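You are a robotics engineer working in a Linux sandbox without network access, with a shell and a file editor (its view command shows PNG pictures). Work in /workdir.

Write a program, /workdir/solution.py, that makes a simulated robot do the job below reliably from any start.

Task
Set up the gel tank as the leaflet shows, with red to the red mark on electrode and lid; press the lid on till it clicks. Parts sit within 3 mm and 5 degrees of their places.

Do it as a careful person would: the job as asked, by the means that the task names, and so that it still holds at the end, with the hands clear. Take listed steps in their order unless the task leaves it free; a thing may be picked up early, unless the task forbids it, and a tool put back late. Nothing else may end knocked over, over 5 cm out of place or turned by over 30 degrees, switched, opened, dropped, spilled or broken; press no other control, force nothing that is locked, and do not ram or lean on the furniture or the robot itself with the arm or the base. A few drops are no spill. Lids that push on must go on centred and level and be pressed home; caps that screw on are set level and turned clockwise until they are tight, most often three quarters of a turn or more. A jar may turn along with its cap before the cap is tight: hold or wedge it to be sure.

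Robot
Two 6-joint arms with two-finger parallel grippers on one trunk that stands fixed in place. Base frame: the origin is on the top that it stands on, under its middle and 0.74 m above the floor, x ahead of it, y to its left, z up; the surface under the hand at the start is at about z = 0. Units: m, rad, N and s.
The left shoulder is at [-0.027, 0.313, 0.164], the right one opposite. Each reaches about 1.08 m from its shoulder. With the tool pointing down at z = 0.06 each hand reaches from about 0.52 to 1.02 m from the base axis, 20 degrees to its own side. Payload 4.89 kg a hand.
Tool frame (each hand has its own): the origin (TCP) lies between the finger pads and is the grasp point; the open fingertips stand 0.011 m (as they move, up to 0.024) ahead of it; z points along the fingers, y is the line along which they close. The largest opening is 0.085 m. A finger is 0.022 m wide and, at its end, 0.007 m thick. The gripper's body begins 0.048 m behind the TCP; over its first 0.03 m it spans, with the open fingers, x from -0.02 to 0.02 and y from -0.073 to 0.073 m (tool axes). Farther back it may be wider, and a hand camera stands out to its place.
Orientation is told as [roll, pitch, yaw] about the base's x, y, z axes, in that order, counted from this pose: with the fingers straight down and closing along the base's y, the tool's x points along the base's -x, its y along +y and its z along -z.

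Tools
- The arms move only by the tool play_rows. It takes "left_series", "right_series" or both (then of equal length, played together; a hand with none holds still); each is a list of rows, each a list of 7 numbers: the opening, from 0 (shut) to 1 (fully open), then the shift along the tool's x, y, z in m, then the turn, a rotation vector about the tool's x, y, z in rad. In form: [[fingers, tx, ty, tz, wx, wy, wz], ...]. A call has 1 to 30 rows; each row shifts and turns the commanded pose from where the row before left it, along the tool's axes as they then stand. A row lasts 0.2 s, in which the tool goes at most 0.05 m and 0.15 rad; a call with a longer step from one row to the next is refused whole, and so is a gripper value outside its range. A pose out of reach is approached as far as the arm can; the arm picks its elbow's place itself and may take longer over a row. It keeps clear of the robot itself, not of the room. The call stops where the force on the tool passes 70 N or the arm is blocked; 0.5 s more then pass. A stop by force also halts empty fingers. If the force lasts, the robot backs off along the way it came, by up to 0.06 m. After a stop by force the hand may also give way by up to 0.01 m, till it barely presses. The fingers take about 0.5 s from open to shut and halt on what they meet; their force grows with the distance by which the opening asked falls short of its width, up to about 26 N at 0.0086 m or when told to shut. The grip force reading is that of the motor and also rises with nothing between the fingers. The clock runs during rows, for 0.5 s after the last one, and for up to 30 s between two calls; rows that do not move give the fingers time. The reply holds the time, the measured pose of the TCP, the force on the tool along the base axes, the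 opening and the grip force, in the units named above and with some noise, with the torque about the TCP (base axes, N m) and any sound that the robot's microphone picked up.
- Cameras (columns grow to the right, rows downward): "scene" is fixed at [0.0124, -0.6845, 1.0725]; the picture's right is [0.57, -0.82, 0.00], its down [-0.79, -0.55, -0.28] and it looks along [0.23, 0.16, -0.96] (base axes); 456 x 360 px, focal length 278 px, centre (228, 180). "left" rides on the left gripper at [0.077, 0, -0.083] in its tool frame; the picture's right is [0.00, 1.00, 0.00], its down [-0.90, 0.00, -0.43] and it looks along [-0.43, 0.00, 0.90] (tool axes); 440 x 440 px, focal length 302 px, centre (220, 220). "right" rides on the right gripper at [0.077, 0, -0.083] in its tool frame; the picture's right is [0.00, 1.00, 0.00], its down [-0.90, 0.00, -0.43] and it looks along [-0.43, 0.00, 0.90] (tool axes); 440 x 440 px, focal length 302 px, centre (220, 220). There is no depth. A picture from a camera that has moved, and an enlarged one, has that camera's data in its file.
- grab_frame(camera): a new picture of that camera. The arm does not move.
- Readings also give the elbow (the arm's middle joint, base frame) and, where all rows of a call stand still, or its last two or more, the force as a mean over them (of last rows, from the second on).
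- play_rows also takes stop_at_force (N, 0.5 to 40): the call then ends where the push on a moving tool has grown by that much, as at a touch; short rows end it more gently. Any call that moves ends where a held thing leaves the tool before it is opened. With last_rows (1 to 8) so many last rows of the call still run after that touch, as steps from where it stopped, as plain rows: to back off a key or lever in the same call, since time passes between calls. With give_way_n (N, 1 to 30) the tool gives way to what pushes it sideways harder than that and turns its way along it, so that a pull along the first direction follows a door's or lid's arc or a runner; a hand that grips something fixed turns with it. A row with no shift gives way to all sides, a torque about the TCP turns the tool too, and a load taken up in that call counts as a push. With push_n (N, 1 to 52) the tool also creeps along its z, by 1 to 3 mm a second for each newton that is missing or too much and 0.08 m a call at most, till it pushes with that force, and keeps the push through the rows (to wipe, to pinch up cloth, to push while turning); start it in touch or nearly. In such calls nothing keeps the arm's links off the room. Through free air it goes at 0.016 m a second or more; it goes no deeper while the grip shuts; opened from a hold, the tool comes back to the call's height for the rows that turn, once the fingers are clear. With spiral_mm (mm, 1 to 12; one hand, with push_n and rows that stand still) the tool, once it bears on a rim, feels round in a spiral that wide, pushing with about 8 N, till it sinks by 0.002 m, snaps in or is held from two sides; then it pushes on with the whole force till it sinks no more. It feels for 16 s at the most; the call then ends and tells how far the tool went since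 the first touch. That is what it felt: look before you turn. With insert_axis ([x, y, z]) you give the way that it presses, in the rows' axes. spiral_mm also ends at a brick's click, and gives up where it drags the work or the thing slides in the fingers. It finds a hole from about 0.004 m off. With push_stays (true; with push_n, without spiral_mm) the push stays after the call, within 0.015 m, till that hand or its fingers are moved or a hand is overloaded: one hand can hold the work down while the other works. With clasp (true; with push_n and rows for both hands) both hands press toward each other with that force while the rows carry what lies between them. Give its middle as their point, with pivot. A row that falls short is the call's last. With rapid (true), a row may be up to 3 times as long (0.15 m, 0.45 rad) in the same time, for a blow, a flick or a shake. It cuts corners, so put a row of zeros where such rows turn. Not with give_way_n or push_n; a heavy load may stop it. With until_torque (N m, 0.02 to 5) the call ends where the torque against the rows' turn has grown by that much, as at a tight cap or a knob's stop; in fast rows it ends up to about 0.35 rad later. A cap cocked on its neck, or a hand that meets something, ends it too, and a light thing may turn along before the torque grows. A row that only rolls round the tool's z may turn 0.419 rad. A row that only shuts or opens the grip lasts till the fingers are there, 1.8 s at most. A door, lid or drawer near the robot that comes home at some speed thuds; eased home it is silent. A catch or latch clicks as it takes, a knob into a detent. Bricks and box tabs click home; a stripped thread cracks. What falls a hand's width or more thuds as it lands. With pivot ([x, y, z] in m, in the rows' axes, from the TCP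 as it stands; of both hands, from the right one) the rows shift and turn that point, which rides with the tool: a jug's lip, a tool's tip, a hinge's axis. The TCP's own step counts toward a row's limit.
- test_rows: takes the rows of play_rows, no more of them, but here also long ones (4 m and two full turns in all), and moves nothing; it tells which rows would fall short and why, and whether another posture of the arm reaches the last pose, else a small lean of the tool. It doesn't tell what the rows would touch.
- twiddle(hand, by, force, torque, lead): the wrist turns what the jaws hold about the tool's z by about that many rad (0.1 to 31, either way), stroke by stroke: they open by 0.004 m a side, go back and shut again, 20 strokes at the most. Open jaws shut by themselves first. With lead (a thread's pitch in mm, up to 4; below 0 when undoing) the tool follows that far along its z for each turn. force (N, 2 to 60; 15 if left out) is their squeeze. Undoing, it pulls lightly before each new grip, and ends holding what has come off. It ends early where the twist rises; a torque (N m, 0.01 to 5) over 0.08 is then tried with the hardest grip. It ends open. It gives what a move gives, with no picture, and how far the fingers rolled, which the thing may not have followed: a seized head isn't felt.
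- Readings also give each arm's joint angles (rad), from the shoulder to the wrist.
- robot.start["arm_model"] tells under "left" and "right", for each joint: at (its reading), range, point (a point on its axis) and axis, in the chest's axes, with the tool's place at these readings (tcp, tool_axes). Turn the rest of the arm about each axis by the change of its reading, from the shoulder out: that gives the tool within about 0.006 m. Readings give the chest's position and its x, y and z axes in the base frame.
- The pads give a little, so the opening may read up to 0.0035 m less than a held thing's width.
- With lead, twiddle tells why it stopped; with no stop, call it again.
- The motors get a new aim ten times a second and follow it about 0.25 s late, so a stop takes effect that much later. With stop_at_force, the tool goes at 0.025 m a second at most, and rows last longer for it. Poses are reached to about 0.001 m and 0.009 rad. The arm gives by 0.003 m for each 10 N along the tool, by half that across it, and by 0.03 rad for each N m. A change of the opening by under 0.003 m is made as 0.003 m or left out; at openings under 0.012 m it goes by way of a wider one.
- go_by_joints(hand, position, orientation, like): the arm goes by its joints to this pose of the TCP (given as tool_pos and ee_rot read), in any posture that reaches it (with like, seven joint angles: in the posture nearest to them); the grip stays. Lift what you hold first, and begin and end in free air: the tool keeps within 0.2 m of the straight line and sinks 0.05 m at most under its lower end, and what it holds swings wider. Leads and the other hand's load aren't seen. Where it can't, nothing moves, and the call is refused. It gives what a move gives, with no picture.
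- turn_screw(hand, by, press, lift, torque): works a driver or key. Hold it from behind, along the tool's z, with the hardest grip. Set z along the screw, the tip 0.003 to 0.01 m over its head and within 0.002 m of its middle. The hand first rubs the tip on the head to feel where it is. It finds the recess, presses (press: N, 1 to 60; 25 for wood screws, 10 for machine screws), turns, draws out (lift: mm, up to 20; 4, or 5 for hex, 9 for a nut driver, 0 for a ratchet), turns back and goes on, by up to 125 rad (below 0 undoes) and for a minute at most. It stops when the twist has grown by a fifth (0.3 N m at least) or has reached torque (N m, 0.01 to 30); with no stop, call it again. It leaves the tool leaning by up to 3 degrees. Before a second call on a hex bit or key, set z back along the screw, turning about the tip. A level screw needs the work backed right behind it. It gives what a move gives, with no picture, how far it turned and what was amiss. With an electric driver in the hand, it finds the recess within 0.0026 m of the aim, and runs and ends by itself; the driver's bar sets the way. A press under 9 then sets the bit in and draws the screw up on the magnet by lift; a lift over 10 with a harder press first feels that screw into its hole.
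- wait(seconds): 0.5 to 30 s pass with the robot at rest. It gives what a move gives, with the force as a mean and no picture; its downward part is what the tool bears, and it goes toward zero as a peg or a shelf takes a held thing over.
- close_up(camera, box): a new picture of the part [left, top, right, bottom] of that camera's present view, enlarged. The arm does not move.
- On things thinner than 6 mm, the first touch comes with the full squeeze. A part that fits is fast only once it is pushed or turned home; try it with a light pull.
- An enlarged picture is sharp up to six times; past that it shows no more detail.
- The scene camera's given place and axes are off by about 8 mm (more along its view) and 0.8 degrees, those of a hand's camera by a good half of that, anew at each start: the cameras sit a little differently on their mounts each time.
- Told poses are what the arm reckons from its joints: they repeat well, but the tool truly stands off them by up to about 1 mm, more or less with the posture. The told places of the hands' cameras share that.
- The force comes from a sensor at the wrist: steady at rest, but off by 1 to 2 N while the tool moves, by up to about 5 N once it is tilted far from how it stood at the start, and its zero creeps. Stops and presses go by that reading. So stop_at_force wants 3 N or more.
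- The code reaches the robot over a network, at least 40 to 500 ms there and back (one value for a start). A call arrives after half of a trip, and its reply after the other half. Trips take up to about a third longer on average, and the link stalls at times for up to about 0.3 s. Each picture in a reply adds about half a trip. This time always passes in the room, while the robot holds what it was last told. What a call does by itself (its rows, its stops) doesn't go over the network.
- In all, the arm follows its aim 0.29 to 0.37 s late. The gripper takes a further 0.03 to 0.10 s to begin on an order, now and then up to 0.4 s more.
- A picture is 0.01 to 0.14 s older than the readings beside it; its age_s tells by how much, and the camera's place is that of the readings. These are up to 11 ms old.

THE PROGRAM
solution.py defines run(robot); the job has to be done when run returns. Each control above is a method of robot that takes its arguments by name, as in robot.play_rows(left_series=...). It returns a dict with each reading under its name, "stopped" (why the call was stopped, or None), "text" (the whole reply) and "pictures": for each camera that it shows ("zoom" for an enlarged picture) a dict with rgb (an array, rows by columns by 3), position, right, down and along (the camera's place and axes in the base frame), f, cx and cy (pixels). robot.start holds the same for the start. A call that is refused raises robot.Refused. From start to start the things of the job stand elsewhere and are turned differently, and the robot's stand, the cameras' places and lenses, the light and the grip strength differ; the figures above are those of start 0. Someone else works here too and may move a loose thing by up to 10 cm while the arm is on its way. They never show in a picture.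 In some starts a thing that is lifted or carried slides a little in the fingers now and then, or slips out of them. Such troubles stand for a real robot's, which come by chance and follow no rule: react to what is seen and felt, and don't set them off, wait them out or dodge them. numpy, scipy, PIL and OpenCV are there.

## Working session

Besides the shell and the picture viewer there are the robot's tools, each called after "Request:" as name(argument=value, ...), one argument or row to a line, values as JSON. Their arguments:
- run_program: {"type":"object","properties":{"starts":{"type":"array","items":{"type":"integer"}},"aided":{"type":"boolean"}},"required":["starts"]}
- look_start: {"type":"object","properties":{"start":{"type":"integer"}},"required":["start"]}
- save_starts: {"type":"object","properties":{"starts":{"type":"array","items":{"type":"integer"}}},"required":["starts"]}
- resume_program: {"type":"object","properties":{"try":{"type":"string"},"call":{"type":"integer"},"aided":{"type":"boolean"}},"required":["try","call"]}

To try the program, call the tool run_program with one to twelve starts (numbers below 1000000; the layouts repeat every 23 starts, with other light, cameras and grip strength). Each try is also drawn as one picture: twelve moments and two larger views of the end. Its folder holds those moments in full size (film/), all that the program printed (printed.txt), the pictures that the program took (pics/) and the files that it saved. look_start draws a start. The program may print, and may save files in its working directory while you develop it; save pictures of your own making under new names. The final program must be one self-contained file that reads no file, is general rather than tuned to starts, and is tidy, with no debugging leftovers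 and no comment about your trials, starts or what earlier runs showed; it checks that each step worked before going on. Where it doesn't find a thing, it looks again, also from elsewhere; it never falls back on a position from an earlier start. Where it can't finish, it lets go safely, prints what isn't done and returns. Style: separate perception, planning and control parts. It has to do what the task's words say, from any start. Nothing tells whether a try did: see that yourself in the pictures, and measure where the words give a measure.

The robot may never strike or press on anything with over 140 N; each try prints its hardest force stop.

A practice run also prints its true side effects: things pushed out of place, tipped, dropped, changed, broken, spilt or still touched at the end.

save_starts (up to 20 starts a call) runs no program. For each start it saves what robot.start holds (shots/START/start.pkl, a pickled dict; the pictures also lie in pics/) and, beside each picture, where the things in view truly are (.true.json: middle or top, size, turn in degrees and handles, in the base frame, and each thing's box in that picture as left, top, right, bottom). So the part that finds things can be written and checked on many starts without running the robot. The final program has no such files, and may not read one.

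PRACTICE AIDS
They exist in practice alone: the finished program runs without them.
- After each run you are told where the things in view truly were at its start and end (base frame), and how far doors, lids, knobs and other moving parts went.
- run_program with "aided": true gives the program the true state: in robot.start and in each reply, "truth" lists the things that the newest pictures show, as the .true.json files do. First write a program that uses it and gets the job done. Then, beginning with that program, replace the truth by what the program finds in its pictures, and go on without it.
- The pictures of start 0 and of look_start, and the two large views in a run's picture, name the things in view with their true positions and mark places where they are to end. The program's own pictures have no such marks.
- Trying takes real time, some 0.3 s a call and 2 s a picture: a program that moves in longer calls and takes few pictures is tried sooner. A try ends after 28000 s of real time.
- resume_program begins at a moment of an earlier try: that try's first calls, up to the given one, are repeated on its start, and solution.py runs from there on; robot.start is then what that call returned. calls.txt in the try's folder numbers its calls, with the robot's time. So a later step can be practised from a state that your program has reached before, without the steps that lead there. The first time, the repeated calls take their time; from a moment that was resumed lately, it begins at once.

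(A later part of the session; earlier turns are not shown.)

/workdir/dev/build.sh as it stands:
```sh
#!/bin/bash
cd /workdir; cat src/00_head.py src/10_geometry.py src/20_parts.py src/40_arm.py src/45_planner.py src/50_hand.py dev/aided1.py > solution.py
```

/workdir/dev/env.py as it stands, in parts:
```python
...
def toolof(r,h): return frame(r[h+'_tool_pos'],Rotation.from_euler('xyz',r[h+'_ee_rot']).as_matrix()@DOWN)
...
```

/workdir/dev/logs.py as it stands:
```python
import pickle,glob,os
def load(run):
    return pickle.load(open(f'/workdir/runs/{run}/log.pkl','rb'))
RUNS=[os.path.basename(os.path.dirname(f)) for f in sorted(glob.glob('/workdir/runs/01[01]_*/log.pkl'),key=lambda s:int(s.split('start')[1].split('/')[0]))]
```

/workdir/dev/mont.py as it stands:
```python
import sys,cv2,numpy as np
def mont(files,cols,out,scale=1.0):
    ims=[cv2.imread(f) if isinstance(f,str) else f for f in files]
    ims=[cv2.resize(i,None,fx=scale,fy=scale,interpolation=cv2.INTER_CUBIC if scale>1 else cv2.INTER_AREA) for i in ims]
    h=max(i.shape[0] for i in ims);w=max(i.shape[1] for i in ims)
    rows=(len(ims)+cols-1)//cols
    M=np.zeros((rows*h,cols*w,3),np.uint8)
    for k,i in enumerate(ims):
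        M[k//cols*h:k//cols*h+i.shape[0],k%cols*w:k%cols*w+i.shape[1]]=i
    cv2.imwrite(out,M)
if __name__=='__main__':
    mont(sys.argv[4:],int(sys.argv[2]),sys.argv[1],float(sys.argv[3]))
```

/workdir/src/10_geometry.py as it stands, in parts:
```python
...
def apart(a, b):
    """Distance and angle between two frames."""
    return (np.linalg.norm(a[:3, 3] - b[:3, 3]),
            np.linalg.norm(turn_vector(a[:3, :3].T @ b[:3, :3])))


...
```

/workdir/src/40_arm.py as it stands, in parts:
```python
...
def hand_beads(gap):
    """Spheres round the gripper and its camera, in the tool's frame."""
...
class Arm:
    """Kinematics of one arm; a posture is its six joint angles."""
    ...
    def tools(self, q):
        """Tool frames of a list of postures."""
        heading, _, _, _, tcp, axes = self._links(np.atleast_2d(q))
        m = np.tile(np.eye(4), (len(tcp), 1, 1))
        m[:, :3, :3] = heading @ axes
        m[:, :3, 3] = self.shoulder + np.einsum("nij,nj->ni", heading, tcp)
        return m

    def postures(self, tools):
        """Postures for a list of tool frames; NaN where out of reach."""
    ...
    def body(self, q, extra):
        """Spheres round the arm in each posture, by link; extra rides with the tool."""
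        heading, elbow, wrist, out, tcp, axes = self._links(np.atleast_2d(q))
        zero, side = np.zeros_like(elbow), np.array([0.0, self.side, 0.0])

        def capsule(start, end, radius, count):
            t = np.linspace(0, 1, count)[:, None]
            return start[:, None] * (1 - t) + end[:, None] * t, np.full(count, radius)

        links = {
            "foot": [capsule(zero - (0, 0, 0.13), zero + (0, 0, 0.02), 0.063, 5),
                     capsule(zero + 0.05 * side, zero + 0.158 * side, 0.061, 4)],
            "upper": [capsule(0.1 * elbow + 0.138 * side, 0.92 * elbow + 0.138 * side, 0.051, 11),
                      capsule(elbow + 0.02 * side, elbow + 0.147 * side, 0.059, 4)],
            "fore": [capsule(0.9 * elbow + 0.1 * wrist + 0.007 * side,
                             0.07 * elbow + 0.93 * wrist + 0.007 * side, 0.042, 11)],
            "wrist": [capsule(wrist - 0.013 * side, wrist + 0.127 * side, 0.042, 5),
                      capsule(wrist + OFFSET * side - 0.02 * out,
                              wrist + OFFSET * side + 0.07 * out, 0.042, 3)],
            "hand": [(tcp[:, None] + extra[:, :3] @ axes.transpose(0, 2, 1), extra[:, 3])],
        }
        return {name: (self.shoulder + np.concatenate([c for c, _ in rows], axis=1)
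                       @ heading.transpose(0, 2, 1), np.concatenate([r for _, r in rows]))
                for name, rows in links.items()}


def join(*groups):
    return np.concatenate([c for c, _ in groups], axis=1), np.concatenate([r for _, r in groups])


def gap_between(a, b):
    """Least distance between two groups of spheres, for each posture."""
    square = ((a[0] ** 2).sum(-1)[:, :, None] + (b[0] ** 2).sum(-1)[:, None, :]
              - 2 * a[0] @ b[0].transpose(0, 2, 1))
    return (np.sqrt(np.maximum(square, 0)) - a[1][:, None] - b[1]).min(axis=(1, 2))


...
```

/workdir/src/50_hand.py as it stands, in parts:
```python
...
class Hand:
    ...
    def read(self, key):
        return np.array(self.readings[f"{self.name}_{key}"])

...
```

View /workdir/dev/m.png

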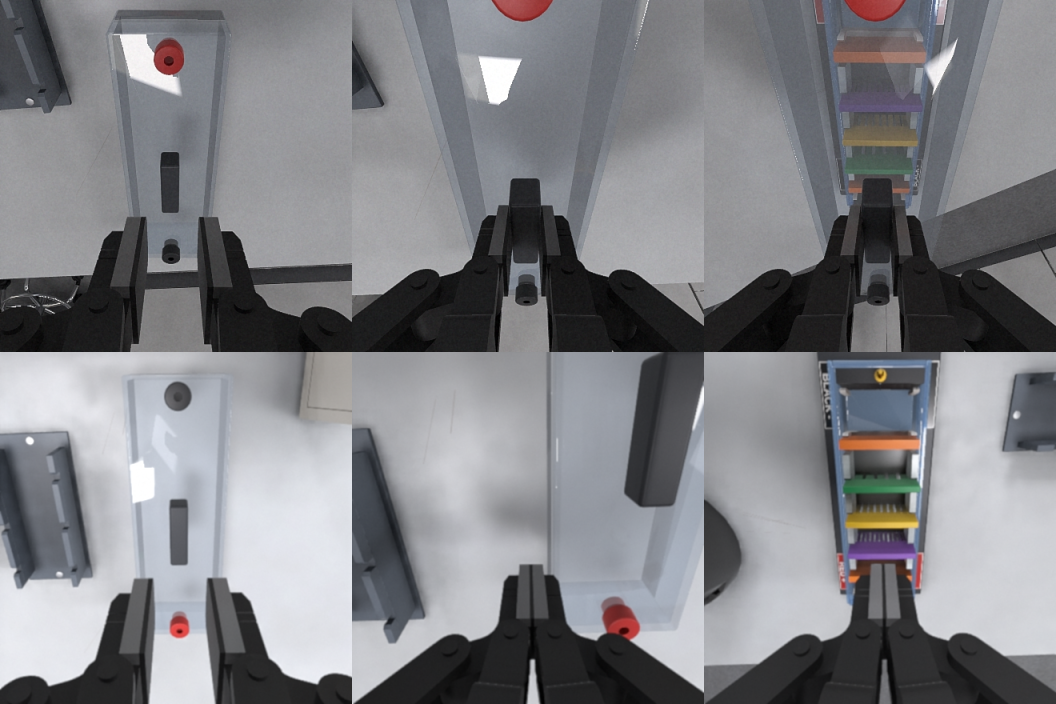

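```bash
cd /workdir && cat dev/e4.py; python3 - <<'EOF'
s=open('src/40_arm.py').read()
s=s.replace('''            "foot": [capsule(zero - (0, 0, 0.13), zero + (0, 0, 0.02), 0.063, 5),
                     capsule(zero + 0.05 * side, zero + 0.158 * side, 0.061, 4)],
            "upper": [capsule(0.1 * elbow + 0.138 * side, 0.92 * elbow + 0.138 * side, 0.051, 11),''','''            "foot": [capsule(zero - (0, 0, 0.11), zero + (0, 0, 0.025), 0.064, 5),
                     capsule(zero - (0, 0, 0.16), zero - (0, 0, 0.14), 0.078, 2),
                     capsule(zero + 0.05 * side, zero + 0.165 * side, 0.064, 4),
                     capsule(zero + 0.13 * side, zero + 0.14 * side, 0.083, 2)],
            "upper": [capsule(0.1 * elbow + 0.138 * side, 0.92 * elbow + 0.138 * side, 0.059, 11),''')
open('src/40_arm.py','w').write(s)
EOF
cat > dev/t5.py <<'EOF'
UPTO=40;exec(open('/workdir/dev/env.py').read())
O=pickle.load(open('runs/012_start13/log.pkl','rb'));arm=ARMS['right']
O=[o for o in O if np.argmin(o[1])<2]
q=np.array([o[0] for o in O]);ok=np.array(['every' in o[2] for o in O])
b=arm.body(q,hand_beads(.074));g=np.minimum(gap_between(join(b['hand'],b['wrist']),b['foot']),gap_between(b['hand'],b['upper']))
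for lo in np.arange(-.02,.04,.004):
    m=(g>=lo)&(g<lo+.004);print('%.0f'%(lo*1e3),ok[m].sum(),(~ok[m]).sum())
print([ (round(x*1e3),o[2][20:90]) for x,o,k in zip(g,O,ok) if not k and x>.012])
EOF
python3 dev/t5.py
```

```text
import pickle
def run(robot):
    readings=dict(robot.start);hands={n:Hand(robot,n,readings) for n in('left','right')}
    pl=Planner(hands,{});h=hands['right'];arm=h.arm;rng=np.random.default_rng(1);out=[]
    h.opening=.074;h.line(raised(h.aim,.05))
    def gaps(q):
        b=arm.body(q,hand_beads(.074));hand=b['hand'];plain=(hand[0][:,4:],hand[1][4:])
        return np.c_[gap_between(join(hand,b['wrist']),b['foot']),gap_between(hand,b['upper']),gap_between(plain,b['fore']),
            gap_between(join(hand,b['wrist'],b['fore'],b['upper']),(MAST[None,:,:3],MAST[:,3])),gap_between(join(hand,b['wrist'],b['fore'],b['upper']),pl.other_arm('right'))]
    quota=[260,60,40,100,60];n=0
    while sum(quota)>0 and n<60000:
        n+=1
        a=rng.uniform(-2,2.2);r=rng.uniform(.1,.7)if n%2 else rng.uniform(.1,.3)
        p=arm.shoulder*(1,1,0)+(r*np.cos(a),r*np.sin(a),rng.uniform(.04,.25))
        T=frame(p,rot(2,rng.uniform(-3.14,3.14))@rot(1,rng.uniform(-.8,.8))@DOWN)
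        q=arm.postures(T)
        if arm.slack(q)[0]<.06: continue
        g=gaps(q)[0];k=int(np.argmin(g))
        if not -.01<g[k]<(.045 if k<3 else .09) or quota[k]<=0 or np.sort(g)[1]<g[k]+.02: continue
        qs=np.linspace(h.posture,q[0],14)[1:]
        if gaps(qs[:-2]).min()<g[k]+.01 or arm.slack(qs).min()<.05: continue
        Ts=[h.aim]+list(arm.tools(qs))
        st=[inverse(a)@b for a,b in zip(Ts[:-1],Ts[1:])]
        rows=[[.87,*s[:3,3].tolist(),*turn_vector(s[:3,:3]).tolist()] for s in st]
        try: o=robot.test_rows(right_series=rows)
        except robot.Refused as e: print(e);continue
        quota[k]-=1;out.append((q[0],g,o['text']))
    pickle.dump(out,open('log.pkl','wb'));print(len(out),quota);print(out[0][2])
-20 0 13
-16 0 19
-12 0 16
-8 0 20
-4 6 17
0 8 10
4 14 6
8 19 3
12 19 4
16 19 1
20 17 1
24 17 0
28 7 0
32 4 0
36 3 0
[(17, "l short: row 13 (row 13: the arm would meet the robot's body; short by"), (14, "l short: row 13 (row 13: the arm would meet the robot's body; short by"), (24, "l short: row 13 (row 13: the arm would meet the robot's body; short by"), (16, "l short: row 13 (row 13: the arm would meet the robot's body; short by"), (16, "l short: row 13 (row 13: the arm would meet the robot's body; short by"), (13, "l short: row 13 (row 13: the arm would meet the robot's body; short by")]
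```

```bash
cd /workdir && cat > dev/t6.py <<'EOF'
UPTO=40;exec(open('/workdir/dev/env.py').read())
import os
for i in sorted(int(d) for d in os.listdir('shots') if d.isdigit()):
    s=pickle.load(open(f'shots/{i}/start.pkl','rb'));S=s['pictures']['scene'];focus=S['position']-S['along']*S['position'][2]/S['along'][2]
    main='left' if focus[1]>0 else 'right';out=[]
    for h in('left','right'):
        a=Arm(h,s);q=np.delete(s[h+'_joint angles'],2);T=toolof(s,h);d=np.abs(a.postures(T)[0]-q).max()
        out.append('%s%s %s q0 %.2f%s'%('*' if h==main else ' ',h[0],T[:3,3],q[0],'' if d<.05 else ' FLIP %s fk %.3f'%(q,apart(a.tools(q)[0],T)[0])))
    if i<23 or 'FLIP' in ''.join(out): print(i,focus[:2],*out)
print(ARMS['right'].low,ARMS['right'].high)
EOF
python3 dev/t6.py
```

```text
0 [ 0.27 -0.51]  l [ 0.47 -0.08  0.33] q0 0.68 *r [ 0.65 -0.28  0.27] q0 0.01
1 [0.5  0.36] *l [0.28 0.38 0.33] q0 -0.49  r [ 0.65 -0.28  0.27] q0 0.01
2 [ 0.54 -0.5 ]  l [ 0.61 -0.04  0.26] q0 0.51 *r [ 0.35 -0.89  0.26] q0 -1.26
3 [0.61 0.38] *l [0.4  0.5  0.29] q0 -0.62  r [0.39 0.01 0.36] q0 -1.97 FLIP [-1.97 -1.32  0.76 -0.57  1.57 -1.97] fk 0.000
4 [0.54 0.41] *l [0.47 0.59 0.27] q0 -0.71  r [ 0.65 -0.28  0.27] q0 0.01
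5 [0.61 0.31] *l [0.36 0.55 0.34] q0 -0.83  r [ 0.51 -0.28  0.27] q0 0.01
6 [ 0.37 -0.65]  l [ 0.38 -0.06  0.29] q0 0.75 *r [ 0.35 -0.89  0.35] q0 -1.26
7 [ 0.4  -0.51]  l [ 0.39 -0.04  0.35] q0 0.72 *r [ 0.35 -0.89  0.35] q0 -1.26
8 [0.52 0.33] *l [0.4  0.52 0.28] q0 -0.68  r [ 0.65 -0.28  0.27] q0 0.01
9 [0.55 0.38] *l [0.45 0.64 0.25] q0 -0.82  r [0.39 0.02 0.36] q0 -1.97 FLIP [-1.97 -1.31  0.71 -0.59  1.57 -1.97] fk 0.000
10 [ 0.49 -0.38]  l [ 0.39 -0.05  0.35] q0 0.73 *r [ 0.4  -0.47  0.31] q0 -0.55
11 [ 0.28 -0.47]  l [ 0.47 -0.09  0.25] q0 0.70 *r [ 0.65 -0.28  0.27] q0 0.01
12 [0.45 0.25] *l [0.52 0.61 0.27] q0 -0.66  r [ 0.65 -0.28  0.27] q0 0.01
13 [ 0.34 -0.39]  l [ 0.56 -0.04  0.32] q0 0.54 *r [ 0.36 -0.53  0.34] q0 -0.77
14 [0.46 0.28] *l [0.43 0.55 0.35] q0 -0.69  r [ 0.53 -0.56  0.36] q0 -0.55
15 [ 0.53 -0.32]  l [ 0.56 -0.    0.33] q0 0.49 *r [ 0.35 -0.9   0.34] q0 -1.27
16 [0.54 0.31] *l [0.38 0.48 0.29] q0 -0.60  r [ 0.65 -0.28  0.27] q0 0.01
17 [0.53 0.41] *l [0.43 0.53 0.26] q0 -0.64  r [ 0.65 -0.28  0.27] q0 0.01
18 [0.64 0.34] *l [0.46 0.55 0.27] q0 -0.65  r [0.39 0.01 0.36] q0 -1.98 FLIP [-1.98 -1.32  0.76 -0.56  1.57 -1.98] fk 0.000
19 [0.4 0.3] *l [0.43 0.53 0.26] q0 -0.63  r [0.39 0.01 0.36] q0 -1.97 FLIP [-1.97 -1.32  0.75 -0.57  1.57 -1.97] fk 0.001
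20 [0.74 0.27] *l [0.41 0.45 0.33] q0 -0.49  r [ 0.51 -0.28  0.27] q0 0.01
21 [0.47 0.42] *l [0.37 0.57 0.33] q0 -0.85  r [ 0.65 -0.28  0.27] q0 0.01
22 [0.52 0.24] *l [0.43 0.5  0.3 ] q0 -0.57  r [ 0.65 -0.28  0.27] q0 0.01
24 [0.51 0.34] *l [0.29 0.38 0.33] q0 -0.43  r [0.39 0.01 0.36] q0 -1.97 FLIP [-1.97 -1.32  0.75 -0.57  1.57 -1.97] fk 0.001
39 [0.54 0.28] *l [0.36 0.51 0.26] q0 -0.75  r [0.39 0.02 0.36] q0 -1.97 FLIP [-1.97 -1.31  0.71 -0.6   1.57 -1.97] fk 0.001
41 [0.71 0.47] *l [0.45 0.64 0.3 ] q0 -0.81  r [0.39 0.02 0.36] q0 -1.97 FLIP [-1.97 -1.31  0.71 -0.59  1.57 -1.96] fk 0.000
43 [0.72 0.4 ] *l [0.51 0.56 0.35] q0 -0.58  r [0.39 0.01 0.36] q0 -1.98 FLIP [-1.98 -1.32  0.76 -0.56  1.57 -1.98] fk 0.001
[-2.97 -1.66  0.03 -1.15 -2.97 -3.05] [2.97 1.95 2.86 4.76 2.97 3.05]
```

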